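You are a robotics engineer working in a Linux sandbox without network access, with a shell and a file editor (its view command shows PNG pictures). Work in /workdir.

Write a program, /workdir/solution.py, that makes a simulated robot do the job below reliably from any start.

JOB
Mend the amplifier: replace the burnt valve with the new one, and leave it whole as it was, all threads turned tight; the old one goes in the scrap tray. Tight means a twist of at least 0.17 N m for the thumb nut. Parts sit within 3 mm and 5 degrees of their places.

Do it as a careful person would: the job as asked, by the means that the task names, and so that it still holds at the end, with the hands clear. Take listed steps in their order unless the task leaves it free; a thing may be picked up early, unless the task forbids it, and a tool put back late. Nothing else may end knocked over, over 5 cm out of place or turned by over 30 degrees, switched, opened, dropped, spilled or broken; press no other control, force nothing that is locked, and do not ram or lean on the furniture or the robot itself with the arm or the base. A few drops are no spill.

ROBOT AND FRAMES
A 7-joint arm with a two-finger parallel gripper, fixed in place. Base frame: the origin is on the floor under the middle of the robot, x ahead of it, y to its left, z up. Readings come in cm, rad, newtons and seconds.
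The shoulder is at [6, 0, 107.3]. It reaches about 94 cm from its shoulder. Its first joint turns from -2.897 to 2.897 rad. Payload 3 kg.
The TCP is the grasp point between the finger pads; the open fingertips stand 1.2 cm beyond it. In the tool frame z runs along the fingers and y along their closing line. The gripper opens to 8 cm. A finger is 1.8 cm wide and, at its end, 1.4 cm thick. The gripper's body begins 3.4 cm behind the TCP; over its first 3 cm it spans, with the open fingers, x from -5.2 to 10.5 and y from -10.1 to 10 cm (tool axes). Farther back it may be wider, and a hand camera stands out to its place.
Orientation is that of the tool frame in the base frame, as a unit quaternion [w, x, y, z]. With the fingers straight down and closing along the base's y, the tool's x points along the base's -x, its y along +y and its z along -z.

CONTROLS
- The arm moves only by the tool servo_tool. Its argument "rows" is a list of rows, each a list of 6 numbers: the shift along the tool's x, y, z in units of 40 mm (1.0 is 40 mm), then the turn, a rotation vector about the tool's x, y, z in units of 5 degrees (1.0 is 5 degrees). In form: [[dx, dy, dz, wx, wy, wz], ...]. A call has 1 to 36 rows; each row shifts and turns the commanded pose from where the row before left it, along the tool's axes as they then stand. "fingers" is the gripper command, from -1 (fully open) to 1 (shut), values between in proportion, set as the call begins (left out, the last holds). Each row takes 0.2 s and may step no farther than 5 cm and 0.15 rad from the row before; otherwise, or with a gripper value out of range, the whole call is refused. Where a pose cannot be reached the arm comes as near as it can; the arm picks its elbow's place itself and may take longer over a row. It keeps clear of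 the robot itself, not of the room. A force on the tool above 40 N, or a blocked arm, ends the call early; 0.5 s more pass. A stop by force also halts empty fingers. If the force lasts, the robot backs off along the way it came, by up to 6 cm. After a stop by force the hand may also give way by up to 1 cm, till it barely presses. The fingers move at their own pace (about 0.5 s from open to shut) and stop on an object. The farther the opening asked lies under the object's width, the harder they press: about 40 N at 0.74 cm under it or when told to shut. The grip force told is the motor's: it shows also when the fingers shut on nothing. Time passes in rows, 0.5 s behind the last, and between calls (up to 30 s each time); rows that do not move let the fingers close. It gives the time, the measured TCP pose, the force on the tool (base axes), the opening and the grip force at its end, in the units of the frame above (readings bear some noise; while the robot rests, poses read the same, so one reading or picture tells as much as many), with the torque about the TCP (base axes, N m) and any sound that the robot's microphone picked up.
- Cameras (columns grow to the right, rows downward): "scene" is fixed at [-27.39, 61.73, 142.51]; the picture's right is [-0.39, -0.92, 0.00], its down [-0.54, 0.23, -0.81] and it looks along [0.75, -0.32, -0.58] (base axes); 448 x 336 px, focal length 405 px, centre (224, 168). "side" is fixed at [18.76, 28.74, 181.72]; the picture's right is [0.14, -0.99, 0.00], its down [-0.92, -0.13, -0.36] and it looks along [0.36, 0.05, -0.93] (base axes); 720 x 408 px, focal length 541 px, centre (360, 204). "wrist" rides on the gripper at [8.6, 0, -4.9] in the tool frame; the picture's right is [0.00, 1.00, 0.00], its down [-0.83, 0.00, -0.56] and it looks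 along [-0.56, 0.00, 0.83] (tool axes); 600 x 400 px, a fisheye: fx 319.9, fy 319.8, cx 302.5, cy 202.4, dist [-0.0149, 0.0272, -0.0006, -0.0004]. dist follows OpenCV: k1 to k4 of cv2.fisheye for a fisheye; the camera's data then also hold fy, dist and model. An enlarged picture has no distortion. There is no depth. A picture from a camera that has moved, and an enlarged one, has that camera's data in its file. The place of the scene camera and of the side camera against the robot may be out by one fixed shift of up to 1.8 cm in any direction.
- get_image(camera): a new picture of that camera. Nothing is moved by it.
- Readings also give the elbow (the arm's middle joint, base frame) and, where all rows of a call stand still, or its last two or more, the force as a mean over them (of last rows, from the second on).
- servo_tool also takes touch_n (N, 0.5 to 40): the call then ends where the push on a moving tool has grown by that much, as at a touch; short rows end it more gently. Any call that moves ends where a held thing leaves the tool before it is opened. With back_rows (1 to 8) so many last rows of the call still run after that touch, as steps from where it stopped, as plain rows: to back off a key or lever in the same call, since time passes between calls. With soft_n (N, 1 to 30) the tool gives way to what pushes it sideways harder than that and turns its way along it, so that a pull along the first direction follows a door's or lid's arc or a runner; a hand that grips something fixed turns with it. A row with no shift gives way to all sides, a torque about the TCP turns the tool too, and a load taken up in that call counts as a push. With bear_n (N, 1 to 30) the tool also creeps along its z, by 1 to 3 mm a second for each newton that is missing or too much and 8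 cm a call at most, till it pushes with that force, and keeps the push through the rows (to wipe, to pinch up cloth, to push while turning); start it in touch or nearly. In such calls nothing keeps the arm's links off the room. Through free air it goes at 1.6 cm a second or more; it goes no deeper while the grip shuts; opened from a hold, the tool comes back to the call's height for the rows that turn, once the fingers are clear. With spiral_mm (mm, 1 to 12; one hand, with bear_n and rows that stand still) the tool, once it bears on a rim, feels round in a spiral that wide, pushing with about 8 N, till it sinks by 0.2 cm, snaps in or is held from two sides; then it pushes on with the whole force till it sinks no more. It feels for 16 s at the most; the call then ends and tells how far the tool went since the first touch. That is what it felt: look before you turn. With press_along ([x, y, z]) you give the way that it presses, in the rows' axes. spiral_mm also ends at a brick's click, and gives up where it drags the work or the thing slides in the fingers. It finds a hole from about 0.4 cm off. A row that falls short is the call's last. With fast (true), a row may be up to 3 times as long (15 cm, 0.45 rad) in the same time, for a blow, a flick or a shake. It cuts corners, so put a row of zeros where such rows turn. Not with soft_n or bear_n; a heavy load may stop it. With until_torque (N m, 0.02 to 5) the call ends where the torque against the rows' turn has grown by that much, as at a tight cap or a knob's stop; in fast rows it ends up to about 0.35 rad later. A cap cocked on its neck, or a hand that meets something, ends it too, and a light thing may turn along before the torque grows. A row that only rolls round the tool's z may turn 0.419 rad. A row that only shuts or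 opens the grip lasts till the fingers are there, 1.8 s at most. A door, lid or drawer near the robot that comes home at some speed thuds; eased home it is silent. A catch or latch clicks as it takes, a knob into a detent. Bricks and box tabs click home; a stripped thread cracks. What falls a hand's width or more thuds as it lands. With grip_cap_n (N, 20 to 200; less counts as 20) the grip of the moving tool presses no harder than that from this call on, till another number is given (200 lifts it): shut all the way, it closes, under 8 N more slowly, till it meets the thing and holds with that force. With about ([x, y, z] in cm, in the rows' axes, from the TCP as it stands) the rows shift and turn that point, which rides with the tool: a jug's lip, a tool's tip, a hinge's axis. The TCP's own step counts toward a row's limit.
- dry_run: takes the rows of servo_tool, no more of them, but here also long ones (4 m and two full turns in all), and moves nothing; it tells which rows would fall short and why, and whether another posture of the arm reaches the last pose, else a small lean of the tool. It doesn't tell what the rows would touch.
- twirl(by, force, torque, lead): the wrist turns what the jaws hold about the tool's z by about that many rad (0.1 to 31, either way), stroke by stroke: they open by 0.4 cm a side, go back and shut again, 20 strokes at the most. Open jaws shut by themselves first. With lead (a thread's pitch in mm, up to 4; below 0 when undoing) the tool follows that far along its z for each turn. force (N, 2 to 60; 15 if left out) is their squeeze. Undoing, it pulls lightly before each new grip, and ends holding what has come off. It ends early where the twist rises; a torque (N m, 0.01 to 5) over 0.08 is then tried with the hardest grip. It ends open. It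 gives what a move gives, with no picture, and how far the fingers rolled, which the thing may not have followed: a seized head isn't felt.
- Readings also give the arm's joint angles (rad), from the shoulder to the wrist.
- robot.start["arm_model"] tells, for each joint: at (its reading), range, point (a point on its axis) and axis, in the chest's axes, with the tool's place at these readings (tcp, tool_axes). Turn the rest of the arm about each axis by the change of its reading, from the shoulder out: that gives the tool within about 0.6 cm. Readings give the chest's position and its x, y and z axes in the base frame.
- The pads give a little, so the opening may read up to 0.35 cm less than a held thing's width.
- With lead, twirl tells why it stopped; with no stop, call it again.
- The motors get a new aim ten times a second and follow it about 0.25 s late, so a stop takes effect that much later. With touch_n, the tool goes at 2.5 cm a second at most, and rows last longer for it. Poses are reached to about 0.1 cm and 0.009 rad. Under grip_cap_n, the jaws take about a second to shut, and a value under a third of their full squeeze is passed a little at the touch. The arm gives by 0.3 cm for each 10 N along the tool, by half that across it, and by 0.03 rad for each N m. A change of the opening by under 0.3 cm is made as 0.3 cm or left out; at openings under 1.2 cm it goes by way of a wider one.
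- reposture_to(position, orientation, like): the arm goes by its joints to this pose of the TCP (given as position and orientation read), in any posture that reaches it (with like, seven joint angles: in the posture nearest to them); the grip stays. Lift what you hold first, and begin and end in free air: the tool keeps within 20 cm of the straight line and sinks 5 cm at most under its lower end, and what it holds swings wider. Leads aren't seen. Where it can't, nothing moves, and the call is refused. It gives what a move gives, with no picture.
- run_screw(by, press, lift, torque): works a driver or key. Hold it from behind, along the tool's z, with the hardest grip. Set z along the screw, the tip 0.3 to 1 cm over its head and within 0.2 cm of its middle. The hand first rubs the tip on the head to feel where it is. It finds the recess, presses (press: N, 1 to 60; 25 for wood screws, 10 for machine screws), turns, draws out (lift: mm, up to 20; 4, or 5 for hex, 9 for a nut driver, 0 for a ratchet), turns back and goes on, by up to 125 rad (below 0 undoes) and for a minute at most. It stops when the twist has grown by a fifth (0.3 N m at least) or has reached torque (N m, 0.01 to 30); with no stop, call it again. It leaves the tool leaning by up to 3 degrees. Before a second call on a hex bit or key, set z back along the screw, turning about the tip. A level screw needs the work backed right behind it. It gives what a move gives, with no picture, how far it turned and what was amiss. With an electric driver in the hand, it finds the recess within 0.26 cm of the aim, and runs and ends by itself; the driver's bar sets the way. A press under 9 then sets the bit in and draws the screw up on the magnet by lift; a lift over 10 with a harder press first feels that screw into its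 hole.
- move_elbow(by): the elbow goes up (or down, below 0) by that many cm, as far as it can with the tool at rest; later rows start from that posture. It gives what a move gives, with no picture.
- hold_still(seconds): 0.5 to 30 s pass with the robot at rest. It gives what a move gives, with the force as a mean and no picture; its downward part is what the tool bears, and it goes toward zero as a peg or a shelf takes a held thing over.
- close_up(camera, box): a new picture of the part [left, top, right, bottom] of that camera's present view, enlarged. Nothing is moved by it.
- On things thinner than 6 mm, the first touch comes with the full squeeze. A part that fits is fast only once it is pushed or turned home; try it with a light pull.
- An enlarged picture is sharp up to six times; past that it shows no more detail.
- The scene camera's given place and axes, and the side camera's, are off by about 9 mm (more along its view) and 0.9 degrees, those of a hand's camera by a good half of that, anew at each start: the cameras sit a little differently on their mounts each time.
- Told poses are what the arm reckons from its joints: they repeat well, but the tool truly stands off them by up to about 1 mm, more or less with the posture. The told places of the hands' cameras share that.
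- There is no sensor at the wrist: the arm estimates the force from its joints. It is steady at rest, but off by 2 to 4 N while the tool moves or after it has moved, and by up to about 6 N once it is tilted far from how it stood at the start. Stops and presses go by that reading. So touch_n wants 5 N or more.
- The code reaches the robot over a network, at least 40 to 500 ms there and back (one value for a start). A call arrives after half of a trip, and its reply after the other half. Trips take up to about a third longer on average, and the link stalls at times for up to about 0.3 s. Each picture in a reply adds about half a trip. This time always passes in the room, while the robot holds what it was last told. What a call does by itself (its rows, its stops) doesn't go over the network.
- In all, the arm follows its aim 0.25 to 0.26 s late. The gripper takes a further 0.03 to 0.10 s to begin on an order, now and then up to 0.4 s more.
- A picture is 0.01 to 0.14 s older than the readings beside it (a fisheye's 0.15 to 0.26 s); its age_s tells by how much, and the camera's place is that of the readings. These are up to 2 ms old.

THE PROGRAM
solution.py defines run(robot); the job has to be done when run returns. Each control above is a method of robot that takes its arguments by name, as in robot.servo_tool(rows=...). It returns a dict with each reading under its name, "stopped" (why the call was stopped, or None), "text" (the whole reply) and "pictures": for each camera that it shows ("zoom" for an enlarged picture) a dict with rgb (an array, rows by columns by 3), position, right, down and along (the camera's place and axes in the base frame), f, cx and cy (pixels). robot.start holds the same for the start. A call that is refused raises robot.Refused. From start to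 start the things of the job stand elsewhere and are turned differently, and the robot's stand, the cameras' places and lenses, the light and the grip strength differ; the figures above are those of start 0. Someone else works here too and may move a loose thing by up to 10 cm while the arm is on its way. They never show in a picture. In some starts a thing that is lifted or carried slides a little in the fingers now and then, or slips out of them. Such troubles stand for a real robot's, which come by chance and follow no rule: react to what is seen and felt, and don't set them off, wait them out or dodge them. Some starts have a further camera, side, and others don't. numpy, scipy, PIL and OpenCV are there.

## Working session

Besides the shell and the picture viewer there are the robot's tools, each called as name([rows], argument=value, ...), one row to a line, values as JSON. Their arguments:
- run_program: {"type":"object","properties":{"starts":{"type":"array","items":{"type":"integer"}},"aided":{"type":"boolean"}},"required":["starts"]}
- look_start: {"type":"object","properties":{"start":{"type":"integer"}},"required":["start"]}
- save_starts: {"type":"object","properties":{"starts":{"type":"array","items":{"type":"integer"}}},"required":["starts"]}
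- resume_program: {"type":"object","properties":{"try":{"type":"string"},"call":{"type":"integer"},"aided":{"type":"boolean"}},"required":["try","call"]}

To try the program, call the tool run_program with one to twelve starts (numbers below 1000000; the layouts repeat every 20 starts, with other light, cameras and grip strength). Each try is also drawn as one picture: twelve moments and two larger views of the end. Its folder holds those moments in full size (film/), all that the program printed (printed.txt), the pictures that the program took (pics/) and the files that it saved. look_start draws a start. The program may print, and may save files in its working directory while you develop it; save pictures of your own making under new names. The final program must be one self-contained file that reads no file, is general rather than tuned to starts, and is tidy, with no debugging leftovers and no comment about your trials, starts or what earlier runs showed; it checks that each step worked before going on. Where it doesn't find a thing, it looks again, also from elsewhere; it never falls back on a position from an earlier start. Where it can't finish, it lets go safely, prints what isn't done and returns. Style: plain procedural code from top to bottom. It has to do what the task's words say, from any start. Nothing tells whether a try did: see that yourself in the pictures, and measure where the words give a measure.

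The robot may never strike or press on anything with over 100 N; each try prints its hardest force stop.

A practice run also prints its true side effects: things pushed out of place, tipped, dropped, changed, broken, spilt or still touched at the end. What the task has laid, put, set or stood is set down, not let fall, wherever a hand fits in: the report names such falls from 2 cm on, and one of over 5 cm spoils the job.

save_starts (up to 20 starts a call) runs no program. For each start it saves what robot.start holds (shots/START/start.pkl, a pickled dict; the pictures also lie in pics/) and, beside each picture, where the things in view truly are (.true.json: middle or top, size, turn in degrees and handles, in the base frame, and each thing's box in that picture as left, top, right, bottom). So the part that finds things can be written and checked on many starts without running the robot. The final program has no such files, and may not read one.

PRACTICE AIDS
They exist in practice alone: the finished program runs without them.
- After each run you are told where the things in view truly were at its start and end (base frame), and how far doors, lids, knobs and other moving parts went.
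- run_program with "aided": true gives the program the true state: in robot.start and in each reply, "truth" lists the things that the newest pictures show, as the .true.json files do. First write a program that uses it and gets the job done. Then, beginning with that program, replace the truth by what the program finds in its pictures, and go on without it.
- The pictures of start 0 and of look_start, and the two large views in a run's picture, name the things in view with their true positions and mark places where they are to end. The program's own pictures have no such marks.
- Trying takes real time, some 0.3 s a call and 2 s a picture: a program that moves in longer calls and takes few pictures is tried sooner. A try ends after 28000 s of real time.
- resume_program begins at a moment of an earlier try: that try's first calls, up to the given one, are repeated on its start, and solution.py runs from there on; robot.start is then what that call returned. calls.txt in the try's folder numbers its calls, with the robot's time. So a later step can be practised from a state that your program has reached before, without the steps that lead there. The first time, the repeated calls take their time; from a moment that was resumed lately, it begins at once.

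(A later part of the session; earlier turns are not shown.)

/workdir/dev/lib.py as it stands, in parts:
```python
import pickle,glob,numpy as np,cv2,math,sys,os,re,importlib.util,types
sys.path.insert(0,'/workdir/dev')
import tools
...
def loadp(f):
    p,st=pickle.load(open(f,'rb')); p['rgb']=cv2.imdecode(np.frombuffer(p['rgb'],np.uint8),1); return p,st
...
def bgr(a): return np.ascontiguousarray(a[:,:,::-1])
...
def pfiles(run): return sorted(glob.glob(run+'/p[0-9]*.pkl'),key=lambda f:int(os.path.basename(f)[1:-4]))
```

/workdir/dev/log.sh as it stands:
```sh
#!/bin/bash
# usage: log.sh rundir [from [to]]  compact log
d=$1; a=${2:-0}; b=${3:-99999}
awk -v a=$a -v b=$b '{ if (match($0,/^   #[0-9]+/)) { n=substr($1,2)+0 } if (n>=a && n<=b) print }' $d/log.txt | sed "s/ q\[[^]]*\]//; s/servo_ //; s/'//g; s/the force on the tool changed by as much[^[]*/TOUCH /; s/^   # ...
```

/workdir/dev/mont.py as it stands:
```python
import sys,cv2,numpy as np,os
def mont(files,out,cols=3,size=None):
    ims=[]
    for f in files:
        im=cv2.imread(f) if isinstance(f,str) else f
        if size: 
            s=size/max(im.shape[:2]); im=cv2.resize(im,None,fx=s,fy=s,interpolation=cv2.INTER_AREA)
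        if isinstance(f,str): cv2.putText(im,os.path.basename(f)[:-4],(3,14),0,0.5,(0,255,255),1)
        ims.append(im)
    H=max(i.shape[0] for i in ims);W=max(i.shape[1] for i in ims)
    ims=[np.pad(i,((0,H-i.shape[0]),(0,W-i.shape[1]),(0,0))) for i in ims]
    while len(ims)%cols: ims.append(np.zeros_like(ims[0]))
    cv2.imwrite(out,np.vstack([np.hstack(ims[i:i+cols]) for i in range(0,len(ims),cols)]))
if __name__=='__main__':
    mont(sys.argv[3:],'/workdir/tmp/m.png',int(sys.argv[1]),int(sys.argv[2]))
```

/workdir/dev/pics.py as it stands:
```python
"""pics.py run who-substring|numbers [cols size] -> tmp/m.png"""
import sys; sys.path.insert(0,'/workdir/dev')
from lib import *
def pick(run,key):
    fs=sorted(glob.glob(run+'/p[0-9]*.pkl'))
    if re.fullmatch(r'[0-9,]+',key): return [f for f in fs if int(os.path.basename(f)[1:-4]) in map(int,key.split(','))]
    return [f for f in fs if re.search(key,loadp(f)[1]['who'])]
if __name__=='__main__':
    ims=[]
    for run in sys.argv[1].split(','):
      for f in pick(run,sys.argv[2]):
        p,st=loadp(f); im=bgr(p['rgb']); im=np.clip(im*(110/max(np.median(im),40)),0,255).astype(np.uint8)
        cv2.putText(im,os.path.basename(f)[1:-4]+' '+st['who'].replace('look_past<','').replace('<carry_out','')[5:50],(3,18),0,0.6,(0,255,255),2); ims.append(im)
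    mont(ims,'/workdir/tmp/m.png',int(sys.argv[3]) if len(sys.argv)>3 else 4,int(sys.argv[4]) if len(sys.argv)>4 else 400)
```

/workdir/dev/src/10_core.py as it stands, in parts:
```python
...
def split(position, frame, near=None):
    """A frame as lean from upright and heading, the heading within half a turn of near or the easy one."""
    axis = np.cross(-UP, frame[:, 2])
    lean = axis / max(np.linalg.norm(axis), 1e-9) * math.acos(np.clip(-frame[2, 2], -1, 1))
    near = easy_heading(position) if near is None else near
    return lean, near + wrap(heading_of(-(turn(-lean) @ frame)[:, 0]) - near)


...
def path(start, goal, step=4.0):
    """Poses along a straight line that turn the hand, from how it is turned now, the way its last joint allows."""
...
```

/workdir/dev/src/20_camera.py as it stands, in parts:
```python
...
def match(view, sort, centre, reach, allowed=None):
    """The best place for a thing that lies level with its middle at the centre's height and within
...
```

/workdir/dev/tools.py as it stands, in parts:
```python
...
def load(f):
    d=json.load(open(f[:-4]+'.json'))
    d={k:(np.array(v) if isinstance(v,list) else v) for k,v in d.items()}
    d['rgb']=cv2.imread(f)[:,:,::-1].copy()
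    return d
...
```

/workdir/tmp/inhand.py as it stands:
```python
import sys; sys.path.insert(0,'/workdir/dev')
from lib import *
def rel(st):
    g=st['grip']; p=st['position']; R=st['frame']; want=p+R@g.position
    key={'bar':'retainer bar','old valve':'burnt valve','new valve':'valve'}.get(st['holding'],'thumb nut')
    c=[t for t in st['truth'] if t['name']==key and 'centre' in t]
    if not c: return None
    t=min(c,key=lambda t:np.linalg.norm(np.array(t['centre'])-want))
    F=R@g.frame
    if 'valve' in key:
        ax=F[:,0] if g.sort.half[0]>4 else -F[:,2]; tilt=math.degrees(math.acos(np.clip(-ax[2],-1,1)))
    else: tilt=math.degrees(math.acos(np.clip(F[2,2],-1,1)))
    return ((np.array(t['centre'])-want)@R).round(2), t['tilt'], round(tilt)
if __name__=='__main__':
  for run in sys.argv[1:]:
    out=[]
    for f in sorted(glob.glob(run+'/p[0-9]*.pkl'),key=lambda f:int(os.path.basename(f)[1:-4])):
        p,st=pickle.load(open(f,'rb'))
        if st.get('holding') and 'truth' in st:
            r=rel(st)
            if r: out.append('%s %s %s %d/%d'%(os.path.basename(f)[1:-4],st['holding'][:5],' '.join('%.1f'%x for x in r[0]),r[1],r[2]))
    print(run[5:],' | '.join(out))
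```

run_program(starts=[1,2,3,8,10,11,12,13,15,16,17,19], aided=true)

```text
start 1: the program ran to its end; ended at 1227 s after 351 calls; force stops 0; side effects: none; picture: runs/031_start1/film.png
truly, at the start (base frame, cm): retainer bar middle [32.7, -46.2, 88.4], turned -135.0 degrees; valve middle [35.3, -43.6, 83.2], turned -135.0 degrees; valve middle [36.6, -25.4, 75.5], turned -147.0 degrees; thumb nut middle [39.2, -39.7, 89.5], turned -135.0 degrees; thumb nut middle [26.2, -52.7, 89.5], turned -135.0 degrees; burnt valve middle [30.2, -48.7, 83.2], turned -135.0 degrees; scrap tray top [13.6, -63.9, 74.4], turned -135.0 degrees; valve amplifier middle [35.1, -48.5, 82.1], turned -135.0 degrees
truly, at the end (base frame, cm): retainer bar middle [32.7, -46.1, 88.4], turned -135.0 degrees; valve middle [35.2, -43.5, 83.2], turned -135.0 degrees; valve middle [30.1, -48.6, 83.2], turned 90.0 degrees; thumb nut middle [39.2, -39.6, 89.5], turned -63.0 degrees; thumb nut middle [26.2, -52.6, 89.5], turned -74.0 degrees; burnt valve middle [13.4, -63.7, 75.9], turned 58.0 degrees; scrap tray top [13.6, -63.9, 74.4], turned -135.0 degrees; valve amplifier middle [35.0, -48.4, 82.1], turned -135.0 degrees; scrap tray middle [13.6, -63.9, 75.5], turned -135.0 degrees; amplifier leaflet middle [59.6, -59.1, 87.3], turned -135.0 degrees; valve holder middle [47.6, -25.7, 75.1], turned -135.0 degrees

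start 2: the program ran to its end; ended at 744 s after 246 calls; force stops 0; side effects: none; picture: runs/031_start2/film.png
truly, at the start (base frame, cm): retainer bar middle [63.9, 22.1, 88.4], turned -45.0 degrees; valve middle [61.3, 24.7, 83.2], turned -45.0 degrees; valve middle [53.3, 15.8, 75.5], turned -43.0 degrees; thumb nut middle [57.3, 28.6, 89.5], turned -45.0 degrees; thumb nut middle [70.4, 15.6, 89.5], turned -45.0 degrees; burnt valve middle [66.4, 19.6, 83.2], turned -45.0 degrees; scrap tray top [81.5, 3.0, 74.4], turned -45.0 degrees
truly, at the end (base frame, cm): retainer bar middle [78.1, -11.8, 74.5], turned -45.0 degrees; valve middle [61.3, 24.7, 83.2], turned -45.0 degrees; valve middle [43.1, 37.0, 77.7], turned 4.0 degrees; thumb nut middle [40.5, 52.5, 74.6], turned 136.0 degrees; thumb nut middle [65.3, 0.9, 74.6], turned 72.0 degrees; burnt valve middle [80.9, 3.3, 75.9], turned 149.0 degrees; scrap tray top [81.5, 3.0, 74.4], turned -45.0 degrees; scrap tray middle [81.5, 3.0, 75.5], turned -45.0 degrees; valve amplifier middle [66.2, 24.4, 82.1], turned -45.0 degrees; amplifier leaflet middle [79.4, 48.6, 87.3], turned -63.0 degrees
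not done: plug_new_valve the holder was not found

start 3: the program ran to its end; ended at 2983 s after 2123 calls; force stops 0; side effects: none; picture: runs/031_start3/film.png
truly, at the start (base frame, cm): retainer bar middle [56.8, 29.2, 88.4], turned -45.0 degrees; valve middle [54.2, 31.7, 83.2], turned -45.0 degrees; valve middle [38.5, 52.5, 75.5], turned -93.0 degrees; thumb nut middle [50.3, 35.7, 89.5], turned -45.0 degrees; thumb nut middle [63.3, 22.7, 89.5], turned -45.0 degrees; burnt valve middle [59.3, 26.7, 83.2], turned -45.0 degrees; scrap tray top [74.5, 10.1, 74.4], turned -45.0 degrees; valve holder middle [36.3, 44.1, 75.1], turned -45.0 degrees
truly, at the end (base frame, cm): retainer bar middle [56.8, 29.2, 88.4], turned -46.0 degrees; valve middle [54.2, 31.7, 83.2], turned -45.0 degrees; valve middle [59.3, 26.6, 83.2], turned -1.0 degrees; thumb nut middle [50.3, 35.7, 89.5], turned 99.0 degrees; thumb nut middle [63.2, 22.7, 89.5], turned -5.0 degrees; burnt valve middle [74.6, 9.9, 75.9], turned 149.0 degrees; scrap tray top [74.5, 10.1, 74.4], turned -45.0 degrees; valve amplifier middle [59.1, 31.5, 82.1], turned -45.0 degrees; valve holder middle [36.2, 44.0, 75.1], turned -43.0 degrees; amplifier leaflet middle [83.8, 41.2, 87.3], turned -52.0 degrees; scrap tray middle [74.5, 10.1, 75.5], turned -45.0 degrees
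the left nut slipped out of the fingers; trying again
the left nut slipped out of the fingers; trying again
the left nut does not get tight; trying again
the left nut does not get tight; trying again
the left nut does not get tight; trying again
the left nut does not get tight; trying again
the left nut does not get tight; trying again
not done: tighten the left nut does not get tight

start 8: the program ran to its end; ended at 1213 s after 356 calls; force stops 0; side effects: none; picture: runs/031_start8/film.png
truly, at the start (base frame, cm): retainer bar middle [67.4, 18.6, 88.4], turned -45.0 degrees; valve middle [64.8, 21.1, 83.2], turned -45.0 degrees; valve middle [57.8, 36.9, 75.5], turned -169.0 degrees; thumb nut middle [60.9, 25.1, 89.5], turned -45.0 degrees; thumb nut middle [73.9, 12.1, 89.5], turned -45.0 degrees; burnt valve middle [69.9, 16.1, 83.2], turned -45.0 degrees; scrap tray top [85.1, -0.5, 74.4], turned -45.0 degrees; knurled bushing middle [24.3, 48.1, 74.4], turned -45.0 degrees; knurled bushing middle [20.6, 44.4, 74.4], turned -45.0 degrees; knurled bushing middle [20.6, 51.8, 74.4], turned -45.0 degrees; knurled bushing middle [17.0, 48.1, 74.4], turned -45.0 degrees; bone nut middle [13.6, 54.7, 75.1], turned 45.0 degrees; valve holder middle [46.9, 33.4, 75.1], turned -45.0 degrees
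truly, at the end (base frame, cm): retainer bar middle [67.3, 18.6, 88.4], turned -45.0 degrees; valve middle [64.8, 21.1, 83.2], turned -45.0 degrees; valve middle [69.8, 16.0, 83.2], turned 90.0 degrees; thumb nut middle [60.8, 25.1, 89.5], turned -42.0 degrees; thumb nut middle [73.8, 12.0, 89.5], turned 87.0 degrees; burnt valve middle [84.5, -0.5, 75.9], turned 134.0 degrees; scrap tray top [85.1, -0.5, 74.4], turned -45.0 degrees; valve amplifier middle [69.6, 20.9, 82.1], turned -45.0 degrees; scrap tray middle [85.1, -0.5, 75.5], turned -45.0 degrees; amplifier leaflet middle [82.7, 46.6, 87.3], turned -25.0 degrees; valve holder middle [46.9, 33.4, 75.1], turned -45.0 degrees

start 10: the program ran to its end; ended at 1429 s after 603 calls; force stops 0; side effects: none; picture: runs/031_start10/film.png
truly, at the start (base frame, cm): retainer bar middle [56.8, 29.2, 88.4], turned -45.0 degrees; valve middle [54.2, 31.7, 83.2], turned -45.0 degrees; valve middle [36.2, 29.5, 75.5], turned -60.0 degrees; thumb nut middle [50.3, 35.7, 89.5], turned -45.0 degrees; thumb nut middle [63.3, 22.7, 89.5], turned -45.0 degrees; burnt valve middle [59.3, 26.7, 83.2], turned -45.0 degrees; scrap tray top [74.5, 10.1, 74.4], turned -45.0 degrees
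truly, at the end (base frame, cm): retainer bar middle [56.6, 29.2, 88.4], turned -45.0 degrees; valve middle [54.2, 31.7, 83.2], turned -45.0 degrees; valve middle [59.2, 26.6, 83.2], turned 44.0 degrees; thumb nut middle [50.2, 35.7, 89.5], turned 125.0 degrees; thumb nut middle [63.2, 22.6, 89.5], turned -163.0 degrees; burnt valve middle [74.8, 10.6, 75.9], turned 147.0 degrees; scrap tray top [74.5, 10.1, 74.4], turned -45.0 degrees; valve amplifier middle [59.0, 31.5, 82.1], turned -45.0 degrees; scrap tray middle [74.5, 10.1, 75.5], turned -45.0 degrees; amplifier leaflet middle [78.1, 53.8, 87.3], turned -42.0 degrees; valve holder middle [32.2, 34.2, 75.1], turned -49.0 degrees
the holder is no longer where it was; trying again

start 11: the program ran to its end; ended at 308 s after 210 calls; force stops 0; side effects: spare valve is still touched; picture: runs/031_start11/film.png
truly, at the start (base frame, cm): retainer bar middle [56.8, 22.1, 88.4], turned -45.0 degrees; valve middle [54.2, 24.7, 83.2], turned -45.0 degrees; valve middle [38.0, 48.0, 75.5], turned -58.0 degrees; thumb nut middle [50.3, 28.6, 89.5], turned -45.0 degrees; thumb nut middle [63.3, 15.6, 89.5], turned -45.0 degrees; burnt valve middle [59.3, 19.6, 83.2], turned -45.0 degrees; scrap tray top [74.5, 3.0, 74.4], turned -45.0 degrees
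truly, at the end (base frame, cm): retainer bar middle [56.8, 22.1, 88.4], turned -45.0 degrees; valve middle [54.2, 24.7, 83.2], turned -45.0 degrees; valve middle [44.8, 45.5, 85.1], turned -134.0 degrees; thumb nut middle [50.3, 28.6, 89.5], turned -45.0 degrees; thumb nut middle [63.3, 15.6, 89.5], turned -45.0 degrees; burnt valve middle [59.3, 19.6, 83.2], turned -45.0 degrees; scrap tray top [74.5, 3.0, 74.4], turned -45.0 degrees; valve holder middle [42.6, 45.0, 75.1], turned -71.0 degrees; valve amplifier middle [59.1, 24.5, 82.1], turned -45.0 degrees; knurled bushing middle [13.7, 51.6, 74.4], turned -45.0 degrees; amplifier leaflet middle [76.8, 40.0, 87.3], turned -48.0 degrees; knurled bushing middle [10.1, 47.9, 74.4], turned -45.0 degrees; knurled bushing middle [10.1, 55.3, 74.4], turned -45.0 degrees; knurled bushing middle [6.4, 51.6, 74.4], turned -45.0 degrees; bone nut middle [3.1, 58.2, 75.1], turned 45.0 degrees
the holder is no longer where it was; trying again
the holder is no longer where it was; trying again
the holder is no longer where it was; trying again
the holder is no longer where it was; trying again
the holder is no longer where it was; trying again
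not done: stand_new_valve the holder is no longer where it was

start 12: the program ran to its end; ended at 716 s after 251 calls; force stops 0; side effects: none; picture: runs/031_start12/film.png
truly, at the start (base frame, cm): retainer bar middle [63.9, 43.3, 88.4], turned -45.0 degrees; valve middle [61.3, 45.9, 83.2], turned -45.0 degrees; valve middle [40.8, 62.2, 75.5], turned 21.0 degrees; thumb nut middle [57.3, 49.9, 89.5], turned -45.0 degrees; thumb nut middle [70.4, 36.8, 89.5], turned -45.0 degrees; burnt valve middle [66.4, 40.8, 83.2], turned -45.0 degrees; scrap tray top [81.5, 24.3, 74.4], turned -45.0 degrees
truly, at the end (base frame, cm): retainer bar middle [29.9, 66.0, 74.5], turned -75.0 degrees; valve middle [61.3, 45.9, 83.2], turned -45.0 degrees; valve middle [46.5, 56.8, 79.3], turned -176.0 degrees; thumb nut middle [37.0, 70.2, 74.6], turned 100.0 degrees; thumb nut middle [65.3, 22.0, 74.6], turned 36.0 degrees; burnt valve middle [81.5, 23.4, 75.9], turned 121.0 degrees; scrap tray top [81.5, 24.3, 74.4], turned -45.0 degrees; scrap tray middle [81.5, 24.3, 75.5], turned -45.0 degrees; valve amplifier middle [66.2, 45.7, 82.1], turned -45.0 degrees; amplifier leaflet middle [94.7, 59.2, 87.3], turned -38.0 degrees
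not done: plug_new_valve the holder was not found

start 13: the program ran to its end; ended at 1386 s after 478 calls; force stops 0; side effects: none; picture: runs/031_start13/film.png
truly, at the start (base frame, cm): retainer bar middle [53.2, 39.8, 88.4], turned -45.0 degrees; valve middle [50.7, 42.4, 83.2], turned -45.0 degrees; valve middle [45.5, 58.2, 75.5], turned -33.0 degrees; thumb nut middle [46.7, 46.3, 89.5], turned -45.0 degrees; thumb nut middle [59.8, 33.3, 89.5], turned -45.0 degrees; burnt valve middle [55.8, 37.3, 83.2], turned -45.0 degrees; scrap tray top [70.9, 20.7, 74.4], turned -45.0 degrees; knurled bushing middle [6.5, 65.6, 74.4], turned -45.0 degrees
truly, at the end (base frame, cm): retainer bar middle [53.1, 39.8, 88.4], turned -45.0 degrees; valve middle [50.6, 42.3, 83.2], turned -45.0 degrees; valve middle [55.7, 37.2, 83.2], turned -136.0 degrees; thumb nut middle [59.7, 33.3, 89.5], turned -134.0 degrees; thumb nut middle [46.7, 46.3, 89.5], turned -77.0 degrees; burnt valve middle [69.5, 21.2, 75.9], turned -43.0 degrees; scrap tray top [70.9, 20.7, 74.4], turned -45.0 degrees; valve amplifier middle [55.5, 42.1, 82.1], turned -45.0 degrees; scrap tray middle [70.9, 20.7, 75.5], turned -45.0 degrees; amplifier leaflet middle [65.3, 63.8, 87.3], turned -43.0 degrees; valve holder middle [32.7, 54.7, 75.1], turned -45.0 degrees
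the new valve slipped out of the fingers; trying again

start 15: the program ran to its end; ended at 1128 s after 341 calls; force stops 0; side effects: none; picture: runs/031_start15/film.png
truly, at the start (base frame, cm): retainer bar middle [70.9, 36.3, 88.4], turned -45.0 degrees; valve middle [68.4, 38.8, 83.2], turned -45.0 degrees; valve middle [42.9, 57.0, 75.5], turned 29.0 degrees; thumb nut middle [64.4, 42.8, 89.5], turned -45.0 degrees; thumb nut middle [77.4, 29.8, 89.5], turned -45.0 degrees; burnt valve middle [73.5, 33.7, 83.2], turned -45.0 degrees; scrap tray top [88.6, 17.2, 74.4], turned -45.0 degrees
truly, at the end (base frame, cm): retainer bar middle [70.8, 36.3, 88.4], turned -45.0 degrees; valve middle [68.3, 38.8, 83.2], turned -45.0 degrees; valve middle [73.4, 33.7, 83.2], turned -1.0 degrees; thumb nut middle [64.3, 42.7, 89.5], turned 60.0 degrees; thumb nut middle [77.3, 29.7, 89.5], turned 54.0 degrees; burnt valve middle [88.0, 17.3, 75.9], turned 148.0 degrees; scrap tray top [88.6, 17.2, 74.4], turned -45.0 degrees; valve amplifier middle [73.2, 38.6, 82.1], turned -45.0 degrees; scrap tray middle [88.6, 17.2, 75.5], turned -45.0 degrees; amplifier leaflet middle [86.8, 61.5, 87.3], turned -38.0 degrees; valve holder middle [50.4, 51.2, 75.1], turned -45.0 degrees

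start 16: the program ran to its end; ended at 1249 s after 401 calls; force stops 0; side effects: none; picture: runs/031_start16/film.png
truly, at the start (base frame, cm): retainer bar middle [56.8, 43.3, 88.4], turned -45.0 degrees; valve middle [54.2, 45.9, 83.2], turned -45.0 degrees; valve middle [47.0, 60.3, 75.5], turned -12.0 degrees; thumb nut middle [50.3, 49.9, 89.5], turned -45.0 degrees; thumb nut middle [63.3, 36.8, 89.5], turned -45.0 degrees; burnt valve middle [59.3, 40.8, 83.2], turned -45.0 degrees; scrap tray top [74.5, 24.3, 74.4], turned -45.0 degrees
truly, at the end (base frame, cm): retainer bar middle [56.7, 43.3, 88.4], turned -45.0 degrees; valve middle [54.2, 45.9, 83.2], turned -45.0 degrees; valve middle [59.3, 40.8, 83.2], turned 179.0 degrees; thumb nut middle [50.2, 49.8, 89.5], turned 81.0 degrees; thumb nut middle [63.2, 36.8, 89.5], turned 79.0 degrees; burnt valve middle [74.5, 25.0, 75.9], turned 119.0 degrees; scrap tray top [74.5, 24.3, 74.4], turned -45.0 degrees; valve amplifier middle [59.1, 45.7, 82.1], turned -45.0 degrees; scrap tray middle [74.5, 24.3, 75.5], turned -45.0 degrees; amplifier leaflet middle [71.8, 71.8, 87.3], turned -46.0 degrees; valve holder middle [36.3, 58.2, 75.1], turned -45.0 degrees

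start 17: the program ran to its end; ended at 776 s after 278 calls; force stops 0; side effects: none; picture: runs/031_start17/film.png
truly, at the start (base frame, cm): retainer bar middle [60.3, 39.8, 88.4], turned -45.0 degrees; valve middle [57.8, 42.3, 83.2], turned -45.0 degrees; valve middle [37.9, 47.2, 75.5], turned -120.0 degrees; thumb nut middle [53.8, 46.3, 89.5], turned -45.0 degrees; thumb nut middle [66.8, 33.3, 89.5], turned -45.0 degrees; burnt valve middle [62.9, 37.3, 83.2], turned -45.0 degrees; scrap tray top [78.0, 20.7, 74.4], turned -45.0 degrees
truly, at the end (base frame, cm): retainer bar middle [83.7, 12.3, 74.5], turned -130.0 degrees; valve middle [57.8, 42.3, 83.2], turned -45.0 degrees; valve middle [62.8, 37.2, 83.2], turned -1.0 degrees; thumb nut middle [36.9, 70.1, 74.6], turned 91.0 degrees; thumb nut middle [61.7, 18.5, 74.6], turned 53.0 degrees; burnt valve middle [78.5, 20.1, 75.9], turned 150.0 degrees; scrap tray top [78.0, 20.7, 74.4], turned -45.0 degrees; scrap tray middle [78.0, 20.7, 75.5], turned -45.0 degrees; valve amplifier middle [62.6, 42.1, 82.1], turned -45.0 degrees
the bar slipped out of the fingers; trying again
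the bar slipped out of the fingers; trying again
the hand has no room; trying again
the hand has no room; trying again
the hand has no room; trying again
the hand has no room; trying again
not done: put_bar_on the hand has no room

start 19: the program ran to its end; ended at 951 s after 322 calls; force stops 0; side effects: none; picture: runs/031_start19/film.png
truly, at the start (base frame, cm): retainer bar middle [25.7, -67.4, 88.4], turned -135.0 degrees; valve middle [28.2, -64.8, 83.2], turned -135.0 degrees; valve middle [41.7, -55.2, 75.5], turned 123.0 degrees; thumb nut middle [32.2, -60.9, 89.5], turned -135.0 degrees; thumb nut middle [19.2, -73.9, 89.5], turned -135.0 degrees; burnt valve middle [23.1, -69.9, 83.2], turned -135.0 degrees; scrap tray top [6.6, -85.1, 74.4], turned -135.0 degrees
truly, at the end (base frame, cm): retainer bar middle [25.6, -67.4, 88.4], turned -135.0 degrees; valve middle [28.2, -64.8, 83.2], turned -135.0 degrees; valve middle [23.1, -69.9, 83.2], turned -45.0 degrees; thumb nut middle [32.2, -60.8, 89.6], turned -147.0 degrees; thumb nut middle [9.0, -74.3, 74.6], turned -60.0 degrees; burnt valve middle [5.0, -84.1, 75.9], turned 46.0 degrees; scrap tray top [6.6, -85.1, 74.4], turned -135.0 degrees; scrap tray middle [6.6, -85.1, 75.5], turned -135.0 degrees; valve amplifier middle [28.0, -69.7, 82.1], turned -135.0 degrees
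the right nut is no longer where it was; trying again
the hand has no room; trying again
the hand has no room; trying again
the hand has no room; trying again
the hand has no room; trying again
not done: put_nut_on the hand has no room
```

```bash
cd /workdir && cat > dev/ev.sh <<'P'
#!/bin/bash
# usage: ev.sh rundir [regex]  -> event lines with the call number before them
awk '{ if (match($0,/^   #[0-9]+/)) { n=substr($1,2)+0; if ($0 ~ /left the tool|40 N|thud|REFUSED|crack/) print n": "substr($0,index($0,"->"),28) " SLIP/STOP " substr($0,length($0)-60) } else if ($0 !~ /^peek|^=== STATE|^camera|^stud/) print n": "$0 }' $1/log.txt | grep -E "${2:-.}" | sed 's/  */ /g; s/np.float[0-9]*//g' | cut -c1-${W:-130}
P
chmod +x dev/ev.sh; for s in 2 12; do echo == $s; dev/ev.sh runs/031_start$s | tail -n +8 | grep -v "=== step" | head -32; done; python3 dev/pics.py runs/031_start2,runs/031_start12 'put_in_holder|locate<plug' 4 380
```

```text
== 2
54: locate holder [-24.98 -3.89 1.1 ] 90.3 0.84
58: locate new valve [ -2.99 -11.93 1.55] -96.9 0.75
62: still there new valve 0.46
67: park new valve [-38. -5.8 1.7]
78: locate new valve [-37.97 -6.04 1.55] -90.0 0.84
82: still there new valve 0.84
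91: still there holder 0.42
140: park left nut [-38. 5. 1.5]
160: park right nut [ 16. -14. 1.5]
176: park bar [ 35.4 -14. 1.2]
186: shades {-1: (-9.642674), 1: (-5.788127)}
189: locate tray [26.05 -1.02 1.5 ] 89.7 0.9
203: still there tray 0.76
213: locate old valve [25.36 -1.37 1.55] 105.7 0.97
218: locate holder [-24.94 -3.95 1.1 ] 88.8 0.36
221: locate holder [-24.84 -3.96 1.1 ] 86.2 0.4
224: locate holder [-24.84 -3.88 1.1 ] 87.9 0.36
227: locate holder [ 26.33 -12.35 1.1 ] 90.2 0.35
230: locate holder [ 40.96 -12.03 1.1 ] 89.9 0.34
233: locate holder [-24.97 -3.94 1.1 ] 89.5 0.63
236: locate holder [-24.92 -3.93 1.1 ] 88.7 0.42
239: locate holder [-24.81 -3.98 1.1 ] 88.6 0.53
242: locate holder [-24.91 -3.94 1.1 ] 88.7 0.4
246: locate holder [35.74 -2.65 1.1 ] 90.3 0.26
== 12
52: locate holder [-21.73 -2.76 1.1 ] 74.4 0.76
55: locate new valve [-29.69 -2.82 1.55] 165.0 0.82
59: still there new valve 0.78
64: park new valve [-37.7 -3. 1.7]
75: locate new valve [-37.99 -2.96 1.55] -179.5 0.81
79: still there new valve 0.85
89: still there holder 0.6
138: park left nut [-38. 0. 1.5]
157: park right nut [ 16. -14. 1.5]
173: park bar [-38.7 -8.7 1.3]
184: shades {-1: (-9.669905), 1: (-5.684077)}
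187: locate tray [25.97 -1.06 1.5 ] 90.0 0.91
201: still there tray 0.76
212: locate old valve [26.6 -1.69 1.55] 74.4 0.99
217: locate holder [-21.76 -2.85 1.1 ] 75.2 0.53
220: locate holder [-21.7 -2.89 1.1 ] 75.4 0.54
223: locate holder [-21.78 -2.85 1.1 ] 75.4 0.55
226: locate holder [-21.72 -2.93 1.1 ] 75.0 0.44
229: locate holder [-21.63 -3. 1.1 ] 75.7 0.61
232: locate holder [-21.77 -2.85 1.1 ] 75.1 0.55
235: locate holder [ 19.34 -20.39 1.1 ] 39.7 0.24
238: locate holder [-21.7 -2.82 1.1 ] 74.7 0.66
241: locate holder [-21.76 -2.85 1.1 ] 75.0 0.54
244: locate holder [-21.66 -2.86 1.1 ] 74.9 0.71
247: locate holder [-21.76 -2.84 1.1 ] 74.7 0.54
251: locate holder [ 18.81 -13.86 1.1 ] 50.4 0.13
```

View /workdir/tmp/m.png

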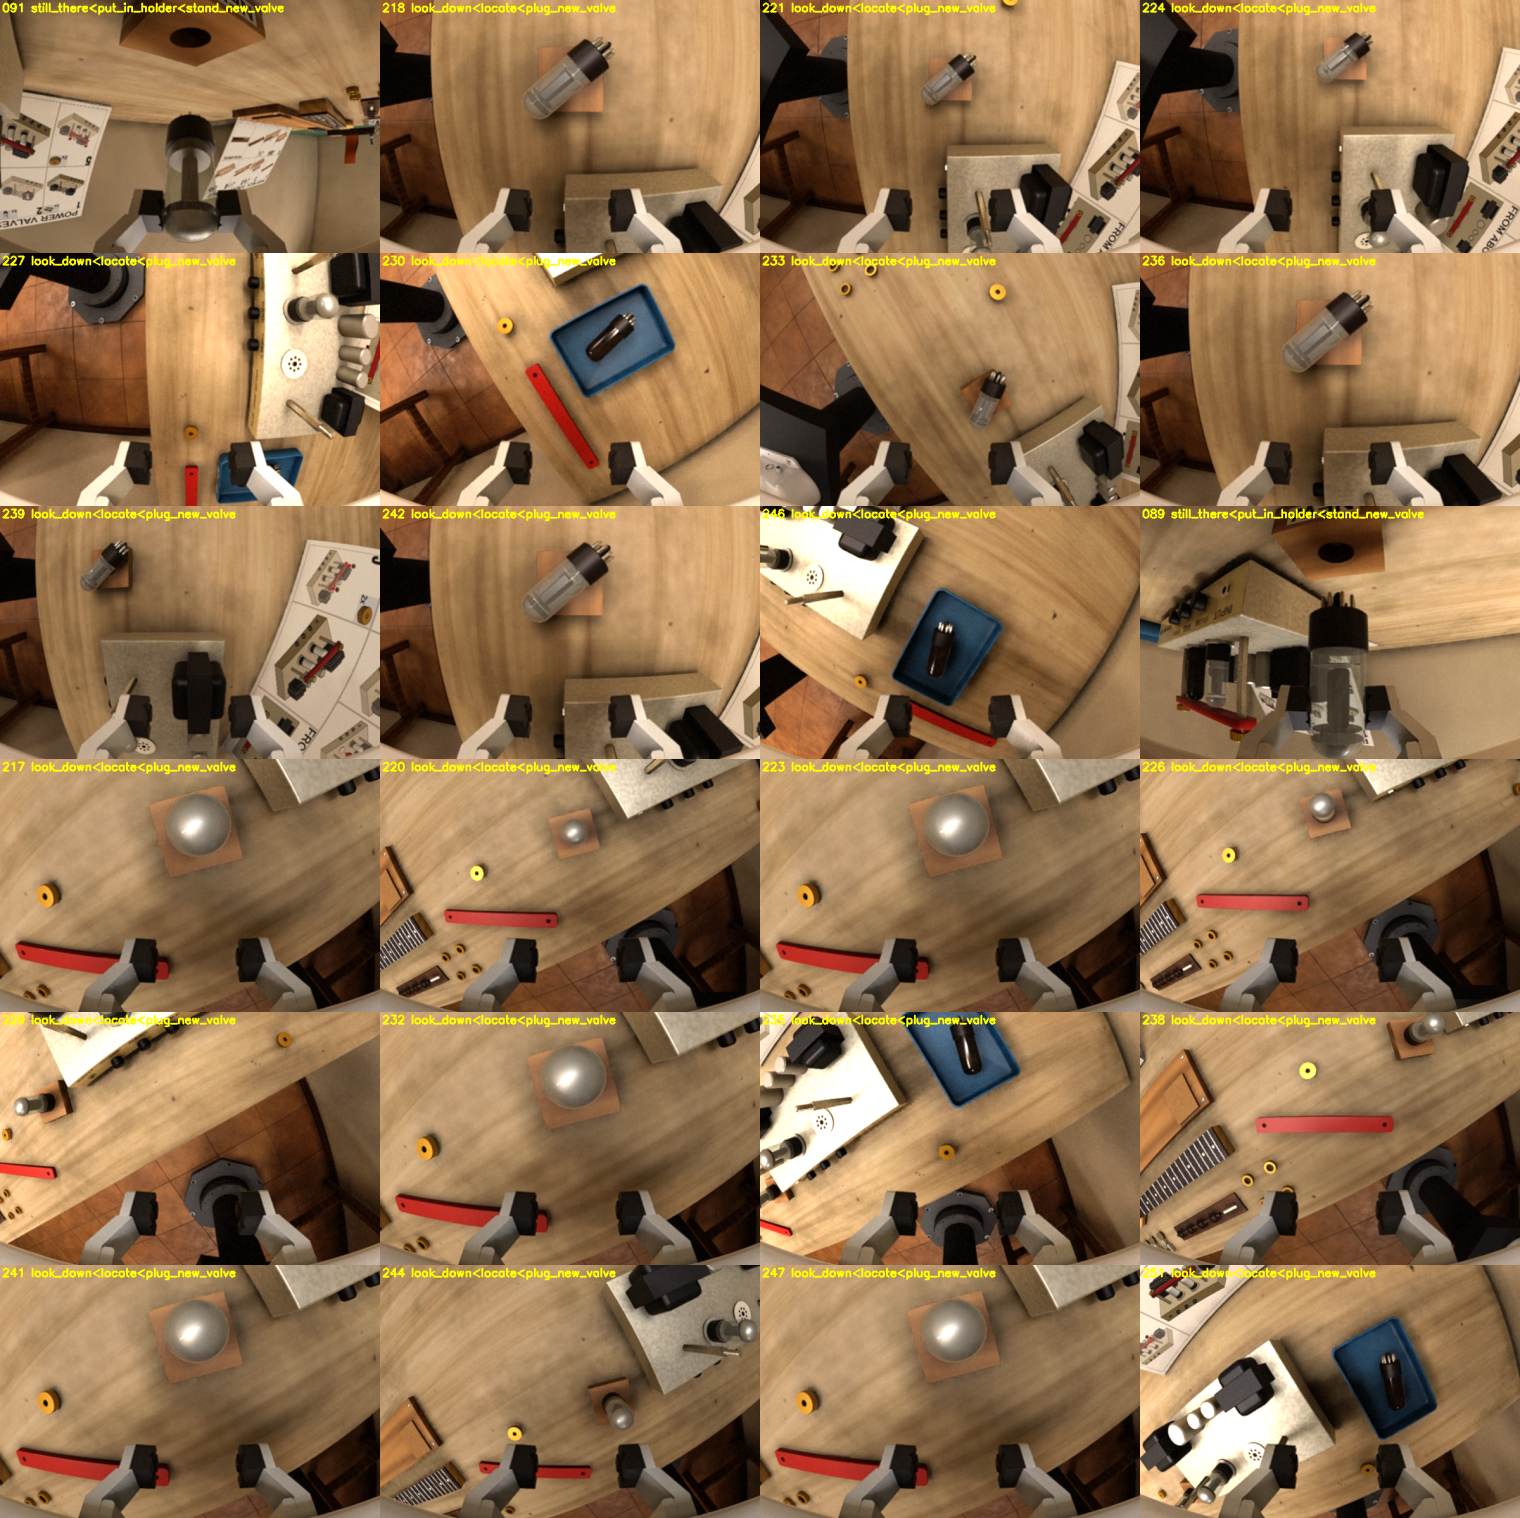

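```bash
cd /workdir && cat > tmp/inhand2.py <<'P'
import sys; sys.path.insert(0,'/workdir/tmp'); sys.path.insert(0,'/workdir/dev')
from lib import *
from inhand import rel
for run in sys.argv[1:]:
    out=[]; n=0
    for f in pfiles(run):
        p,st=pickle.load(open(f,'rb'))
        if st.get('holding') and 'truth' in st:
            r=rel(st); n+=1
            if r and (np.abs(r[0]).max()>0.22 or min(abs(r[1]-r[2]),abs(180-r[1]-r[2]) if 'valve' not in st['holding'] else 99)>3): out.append('%s %s %s %d/%d %s'%(os.path.basename(f)[1:-4],st['holding'][:5],' '.join('%.1f'%x for x in r[0]),r[1],r[2],re.sub('look<|look_past<|peek<|still_there<','',st['who']).split('<')[0]))
    print(run[5:],n,' | '.join(out[:10]))
P
python3 tmp/inhand2.py runs/031_start*; W=150 dev/log.sh runs/031_start2 83 96 | grep -v "hold_s\|get_im"
```

```text
031_start1 19 157 right -0.0 -0.0 0.4 0/0 set_down
031_start10 25 128 new v -0.3 -0.2 0.0 1/0 put_in_holder | 236 right -0.0 0.2 0.2 0/0 set_down
031_start11 20 209 new v -0.6 -0.0 2.6 31/0 put_in_holder
031_start12 11 069 new v 0.3 -0.0 0.1 92/90 set_down
031_start13 20 
031_start15 17 
031_start16 19 
031_start17 13 
031_start19 17 
031_start2 11 091 new v -1.3 -0.0 2.0 42/0 put_in_holder
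031_start3 21 
031_start8 19 
#83 128s {rows: 16,touch_n: 6} -> [-37.97,-4.01,1.64] F[1.3,0.8,0.6] Mz-0.14 w5.24 g0 [feel<reach_for<pick_up]
#84 129s {rows: 1,fingers: 1.0} -> [-37.96,-4.01,1.64] F[1.3,0.9,0.6] Mz-0.15 w2.78 g37 [fingers<grip<pick_up]
peek
#87 132s {rows: 2} -> [-37.95,-3.99,4.64] F[-0.7,0.1,0.1] Mz-0.22 w2.78 g37 [rise<pick_up<stand_new_valve]
#88 134s {rows: 2} -> [-37.96,-3.98,9.12] F[2.2,-0.2,-0.6] Mz-0.17 w2.78 g37 [travel<put_in_holder<stand_new_valve]
#89 137s {rows: 16} -> [-24.89,-4.07,11.41] F[0.8,1.6,0.3] Mz0.12 w2.78 g37 [travel<put_in_holder<stand_new_valve]
still there holder 0.42
#92 140s {rows: 2} -> [-24.91,-4.03,9.52] F[0.4,-0.1,0.5] Mz0.15 w2.78 g38 [put_in_holder<stand_new_valve]
#93 144s {rows: 19,touch_n: 6} -> [-24.93,-4.01,7.65] F[0.2,0.1,1.1] Mz0.15 w2.78 g37 stopped in row 17: TOUCH [feel<put_in_holder<stand_new_valve]
#94 146s {rows: 6,touch_n: 6} -> [-24.94,-3.99,7.63] F[0.6,-0.4,1.3] Mz0.07 w2.78 g37 stopped in row 3: TOUCH [feel<put_in_holder<stand_new_valve]
#95 147s {rows: 1,fingers: -0.25} -> [-24.91,-3.98,7.63] F[0.7,-0.4,1.4] Mz0.04 w4.98 g0 [fingers<release<put_in_holder]
#96 148s {rows: 4} -> [-24.89,-4.07,12.61] F[1.7,-0.1,0.0] Mz0.02 w4.98 g0 [rise<put_in_holder<stand_new_valve]
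=== STATE 5 call 96
=== step feel_studs ()
```

```bash
cd /workdir && for s in 3 13 17 19; do echo == $s; dev/ev.sh runs/031_start$s "SLIP|mishap|locate (bar|left|right|old)|park|still there (bar|left|right)|twist" | head -24; done; for s in 1 8 10 15 16; do echo $s $(dev/ev.sh runs/031_start$s "twist|mishap"); done
```

```text
== 3
66: park new valve [-39.7 4. 2.1]
137: park left nut [-38. 5. 1.4]
158: park right nut [ 16. -14. 1.4]
175: park bar [38. -1.6 1.4]
211: locate old valve [26.47 -1.46 1.55] -72.6 0.84
252: locate bar [38.1 0.06 0.5 ] 89.8 0.91
256: still there bar 0.83
273: locate left nut [-37.99 4.87 0.65] 53.8 0.91
277: still there left nut 0.89
287: -> [-21.42, 2.06, 13.91] F[- SLIP/STOP pose is now the measured one [travel<lower_onto<put_nut_on]
287: !!! mishap the left nut slipped out of the fingers
292: locate left nut [-28.35 0.17 0.65] 44.6 0.82
295: locate left nut [-28.33 0.07 0.65] 45.0 0.9
299: still there left nut 0.39
305: -> [-28.3, 0.02, 10.5] F[-0. SLIP/STOP pose is now the measured one [travel<lower_onto<put_nut_on]
305: !!! mishap the left nut slipped out of the fingers
310: locate left nut [-29.48 -0.62 0.65] 51.2 0.9
314: still there left nut 0.47
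334: locate right nut [ 16.06 -13.93 0.65] 48.5 0.91
338: still there right nut 0.77
389: twist -1 24 0.08 0.05
418: twist -1 24 0.09 -0.04
447: twist -1 24 -0.07 0.18
476: twist -1 24 0.15 -0.01
== 13
108: park new valve [-38.1 -6.7 2.1]
110: -> [-33.85, -2.26, 6.6] F[0. SLIP/STOP d pose is now the measured one [travel<park<stand_new_valve]
110: !!! mishap the new valve slipped out of the fingers
130: park new valve [-36. -6.7 1.7]
205: park left nut [-38. 5. 1.4]
226: park right nut [ 16. -14.1 1.5]
243: park bar [38. -4.5 1.4]
282: locate old valve [37.26 3.29 1.55] 91.8 0.82
285: locate old valve [37.8 -0.25 1.55] 88.5 0.78
288: locate old valve [32.29 1.12 1.55] -88.7 0.8
291: locate old valve [24.72 -1.69 1.55] -88.6 0.99
294: locate old valve [24.68 -1.69 1.55] -88.7 0.99
330: locate bar [38.13 -3.04 0.5 ] 89.8 0.88
334: still there bar 0.82
351: locate left nut [-37.99 4.94 0.65] 45.4 0.54
354: locate left nut [-50.84 -9.16 0.65] 43.8 0.49
357: locate left nut [-51.05 -14.36 0.65] 37.6 0.53
360: locate left nut [-56.04 -14.78 0.65] 48.2 0.61
363: locate left nut [-38.1 5.07 0.65] 46.9 0.48
366: locate left nut [-38.57 4.37 0.65] 43.7 0.06
369: locate left nut [ 14.46 -20.46 0.65] 42.1 0.11
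372: locate left nut [ 16. -14.07 0.65] 48.1 0.87
375: locate left nut [ 16.01 -14.07 0.65] 44.0 0.73
380: still there left nut 0.79
== 17
63: park new valve [-37.4 -0. 1.8]
137: park left nut [-38. 4.9 1.5]
157: park right nut [ 16. -14. 1.4]
173: park bar [38. -3.6 1.4]
175: -> [38.03, -3.52, 19.4] F[1. SLIP/STOP pose is now the measured one thud [travel<park<take_bar_off]
175: !!! mishap the bar slipped out of the fingers
206: locate old valve [26.76 -1.09 1.55] 103.1 0.98
246: locate bar [38.09 -2.02 0.5 ] 90.0 0.9
250: still there bar 0.86
256: -> [38.14, -3.45, 12.7] F[-1 SLIP/STOP pose is now the measured one [travel<lower_onto<put_bar_on]
256: !!! mishap the bar slipped out of the fingers
261: locate bar [36.01 -2.92 0.5 ] 95.4 0.9
261: !!! mishap the hand has no room
266: locate bar [35.99 -2.88 0.5 ] 95.6 0.9
266: !!! mishap the hand has no room
271: locate bar [36. -2.88 0.5 ] 95.5 0.9
271: !!! mishap the hand has no room
276: locate bar [36.01 -2.9 0.5 ] 95.6 0.9
276: !!! mishap the hand has no room
== 19
65: park new valve [-38.5 4. 1.8]
137: park left nut [-38. 5. 1.4]
155: park right nut [ 16. -14. 1.5]
171: park bar [ -2.5 -15. 1.3]
210: locate old valve [26.38 -2.84 1.55] 89.6 0.95
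245: locate bar [ -4.02 -14.94 0.5 ] -179.9 0.82
249: still there bar 0.79
266: locate left nut [-38.11 4.91 0.65] 135.9 0.91
270: still there left nut 0.88
293: locate right nut [ 16.04 -14.01 0.65] 135.4 0.91
297: still there right nut 0.03
297: !!! mishap the right nut is no longer where it was
302: locate right nut [16.68 -6.86 0.65] 138.0 0.86
305: locate right nut [16.66 -6.85 0.65] 137.8 0.91
305: !!! mishap the hand has no room
310: locate right nut [16.66 -6.85 0.65] 134.1 0.91
310: !!! mishap the hand has no room
315: locate right nut [16.67 -6.88 0.65] 138.0 0.91
315: !!! mishap the hand has no room
320: locate right nut [16.68 -6.87 0.65] 136.9 0.91
320: !!! mishap the hand has no room
1 331: twist -1 4 0.35 -0.01 348: twist 1 8 0.36 0.03
8 340: twist -1 2 0.41 0.13 353: twist 1 3 0.33 0.07
10 128: !!! mishap the holder is no longer where it was 409: twist -1 2 0.48 0.11 442: twist 1 24 0.01 0.07 471: twist 1 24 -0.05 0.03 500: twist 1 24 -0.01 -0.03 529: twist 1 24 -0.05 0.02 558: twist 1 24 0.04 0.05 587: twist 1 24 0.07 -0.05 600: twist 1 8 0.64 -0.01
15 314: twist -1 2 0.47 -0.16 338: twist 1 14 0.45 -0.01
16 367: twist -1 1 0.42 0.03 398: twist 1 21 0.37 0.13
```

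```bash
cd /workdir && W=175 dev/log.sh runs/031_start3 315 395 | grep -v "hold_s\|get_im\|^peek" | grep -v "tighten\]$" | sed 's/<put_nut_on//' | head -42; python3 - <<'P'
import sys; sys.path.insert(0,'dev')
from lib import *
import pics
ims=[]
for run,key in (('runs/031_start13','351,360,363,375'),('runs/031_start11','91,112,209'),('runs/031_start10','128'),('runs/031_start3','299,314')):
    fs=pics.pick(run,key)
    if 'start11' in run: fs=pics.pick(run,'put_in_holder')[-2:]
    for f in fs:
        p,st=loadp(f); im=bgr(p['rgb']); cv2.putText(im,run[9:]+' '+os.path.basename(f),(3,18),0,0.6,(0,255,255),2); ims.append(im)
mont(ims,'tmp/m.png',3,480)
P
```

```text
#315 832s {rows: 16,touch_n: 6} -> [-29.46,-0.58,1.45] F[-0.5,-0.8,0.6] Mz0.04 w4.79 g0 [feel<reach_for<pick_up_centred]
#316 834s {rows: 1,fingers: 1.0} -> [-29.46,-0.57,1.44] F[-0.3,-0.8,0.6] Mz0.03 w2.34 g45 [fingers<grip<pick_up_centred]
centred False peek
#319 836s {rows: 2} -> [-29.48,-0.59,4.46] F[-0.2,-1.5,-0.5] Mz0.05 w2.34 g45 [rise<pick_up_centred]
#320 838s {rows: 3} -> [-29.49,-0.62,10.42] F[-1.1,-0.1,-0.1] Mz0.10 w2.34 g45 [travel<lower_onto]
#321 840s {rows: 8} -> [-9.27,0.01,19.97] F[-1.3,-0.4,-0.5] Mz0.13 w2.34 g45 [travel<lower_onto]
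#324 846s {rows: 23,touch_n: 6} -> [-9.2,0.01,16.74] F[-1.5,-0.6,0.1] Mz0.12 w2.34 g46 [feel<lower_onto]
#325 847s {rows: 1,fingers: 0.15} -> [-9.2,0.01,16.71] F[-1.5,-0.3,0.3] Mz0.07 w3.43 g0 [fingers<release]
#326 911s twirl {by: 25,force: 40,lead: 1.0,torque: 0.25} -> [-9.18,0.01,16.58] F[-0.8,0.1,1.3] Mz0.06 w3.63 g0 [twirl]
#327 972s twirl {by: 25,force: 40,lead: 1.0,torque: 0.25} -> [-9.15,0.01,16.54] F[-0.6,-0.7,0.8] Mz0.03 w3.63 g0 [twirl]
#328 1033s twirl {by: 25,force: 40,lead: 1.0,torque: 0.25} -> [-9.19,-0.02,16.5] F[-0.3,-0.5,1.0] Mz0.03 w3.63 g0 [twirl]
#329 1035s {rows: 1,fingers: 0.0} -> [-9.19,-0.02,16.5] F[-0.3,-0.6,1.0] Mz0.04 w4.03 g0 [fingers]
#330 1036s {rows: 2} -> [-9.15,-0.09,19.51] F[-1.3,-1.4,0.8] Mz0.17 w4.03 g0 [rise]
=== STATE 14 call 330
=== step put_nut_on (1,)
#331 1039s {rows: 12} -> [22.39,-13.99,13.94] F[-1.7,-0.6,1.8] Mz-0.04 w4.03 g0 [travel<look_down<locate]
#332 1040s {rows: 3} -> [22.39,-13.99,9.47] F[0.6,-1.0,2.4] Mz0.12 w4.03 g0 [travel<look_down<locate]
locate right nut [ 16.06 -13.93 0.65] 48.5 0.91
#335 1042s {rows: 1,fingers: -0.18} -> [22.32,-13.96,9.44] F[0.8,-1.3,2.2] Mz0.07 w4.72 g0 [fingers<reach_for<pick_up_centred]
#336 1045s {rows: 10} -> [16.08,-13.88,5.9] F[-0.7,-1.2,2.4] Mz0.13 w4.72 g0 [travel<reach_for<pick_up_centred]
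still there right nut 0.77
#339 1050s {rows: 15,touch_n: 6} -> [16.06,-13.9,1.41] F[-1.0,0.4,1.3] Mz0.13 w4.72 g0 [feel<reach_for<pick_up_centred]
#340 1051s {rows: 1,fingers: 1.0} -> [16.06,-13.9,1.43] F[-1.1,0.2,1.2] Mz0.14 w2.34 g45 [fingers<grip<pick_up_centred]
#341 1052s {rows: 1,fingers: 0.07} -> [16.06,-13.9,1.42] F[-1.1,0.4,1.3] Mz0.13 w3.76 g0 [fingers<release<pick_up_centred]
#342 1055s {rows: 12} -> [16.05,-13.93,1.33] F[-1.4,0.1,1.7] Mz0.00 w3.76 g0 [pick_up_centred]
#343 1056s {rows: 1,fingers: 1.0} -> [16.08,-13.9,1.33] F[-1.0,0.7,1.3] Mz0.06 w2.34 g45 [fingers<grip<pick_up_centred]
centred True peek
#346 1059s {rows: 2} -> [16.11,-13.94,4.35] F[-0.3,-0.3,0.7] Mz0.09 w2.34 g45 [rise<pick_up_centred]
#347 1060s {rows: 3} -> [16.02,-13.9,11.88] F[-1.3,-1.2,1.9] Mz0.06 w2.34 g45 [travel<lower_onto]
#348 1061s move_e {by: 30} -> [16.02,-13.9,11.88] F[-1.3,-1.0,2.1] Mz-0.03 w2.34 g45 [travel<lower_onto]
#349 1063s {rows: 6} -> [9.17,-0.0,19.83] F[-0.5,-0.1,0.5] Mz0.07 w2.34 g45 [travel<lower_onto]
#352 1069s {rows: 23,touch_n: 6} -> [9.21,-0.03,16.84] F[-1.5,-3.0,2.6] Mz0.05 w2.34 g45 stopped in row 23: TOUCH [feel<lower_onto]
#353 1070s {rows: 1,fingers: 0.15} -> [9.21,-0.03,16.84] F[0.0,-1.9,1.6] Mz0.04 w3.43 g0 [fingers<release]
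#354 1134s twirl {by: 25,force: 40,lead: 1.0,torque: 0.25} -> [9.24,-0.05,16.49] F[-0.5,-0.2,1.8] Mz0.11 w3.66 g0 [twirl]
#355 1196s twirl {by: 25,force: 40,lead: 1.0,torque: 0.25} -> [9.27,-0.03,16.32] F[-1.5,0.0,1.3] Mz0.05 w3.76 g0 [twirl]
#356 1230s twirl {by: 25,force: 40,lead: 1.0,torque: 0.25} -> [9.2,0.02,16.23] F[-0.6,0.1,1.3] Mz-0.01 w3.76 g0 the twist at the wrist rose to the torque asked for [twirl<put_
#357 1231s {rows: 1,fingers: 0.0} -> [9.2,0.02,16.23] F[-0.5,0.2,1.3] Mz-0.01 w4.06 g0 [fingers]
#358 1232s {rows: 2} -> [9.2,-0.04,19.26] F[-1.5,0.3,1.2] Mz0.11 w4.06 g0 [rise]
=== STATE 15 call 358
=== step tighten (-1,)
twist -1 24 0.08 0.05
```

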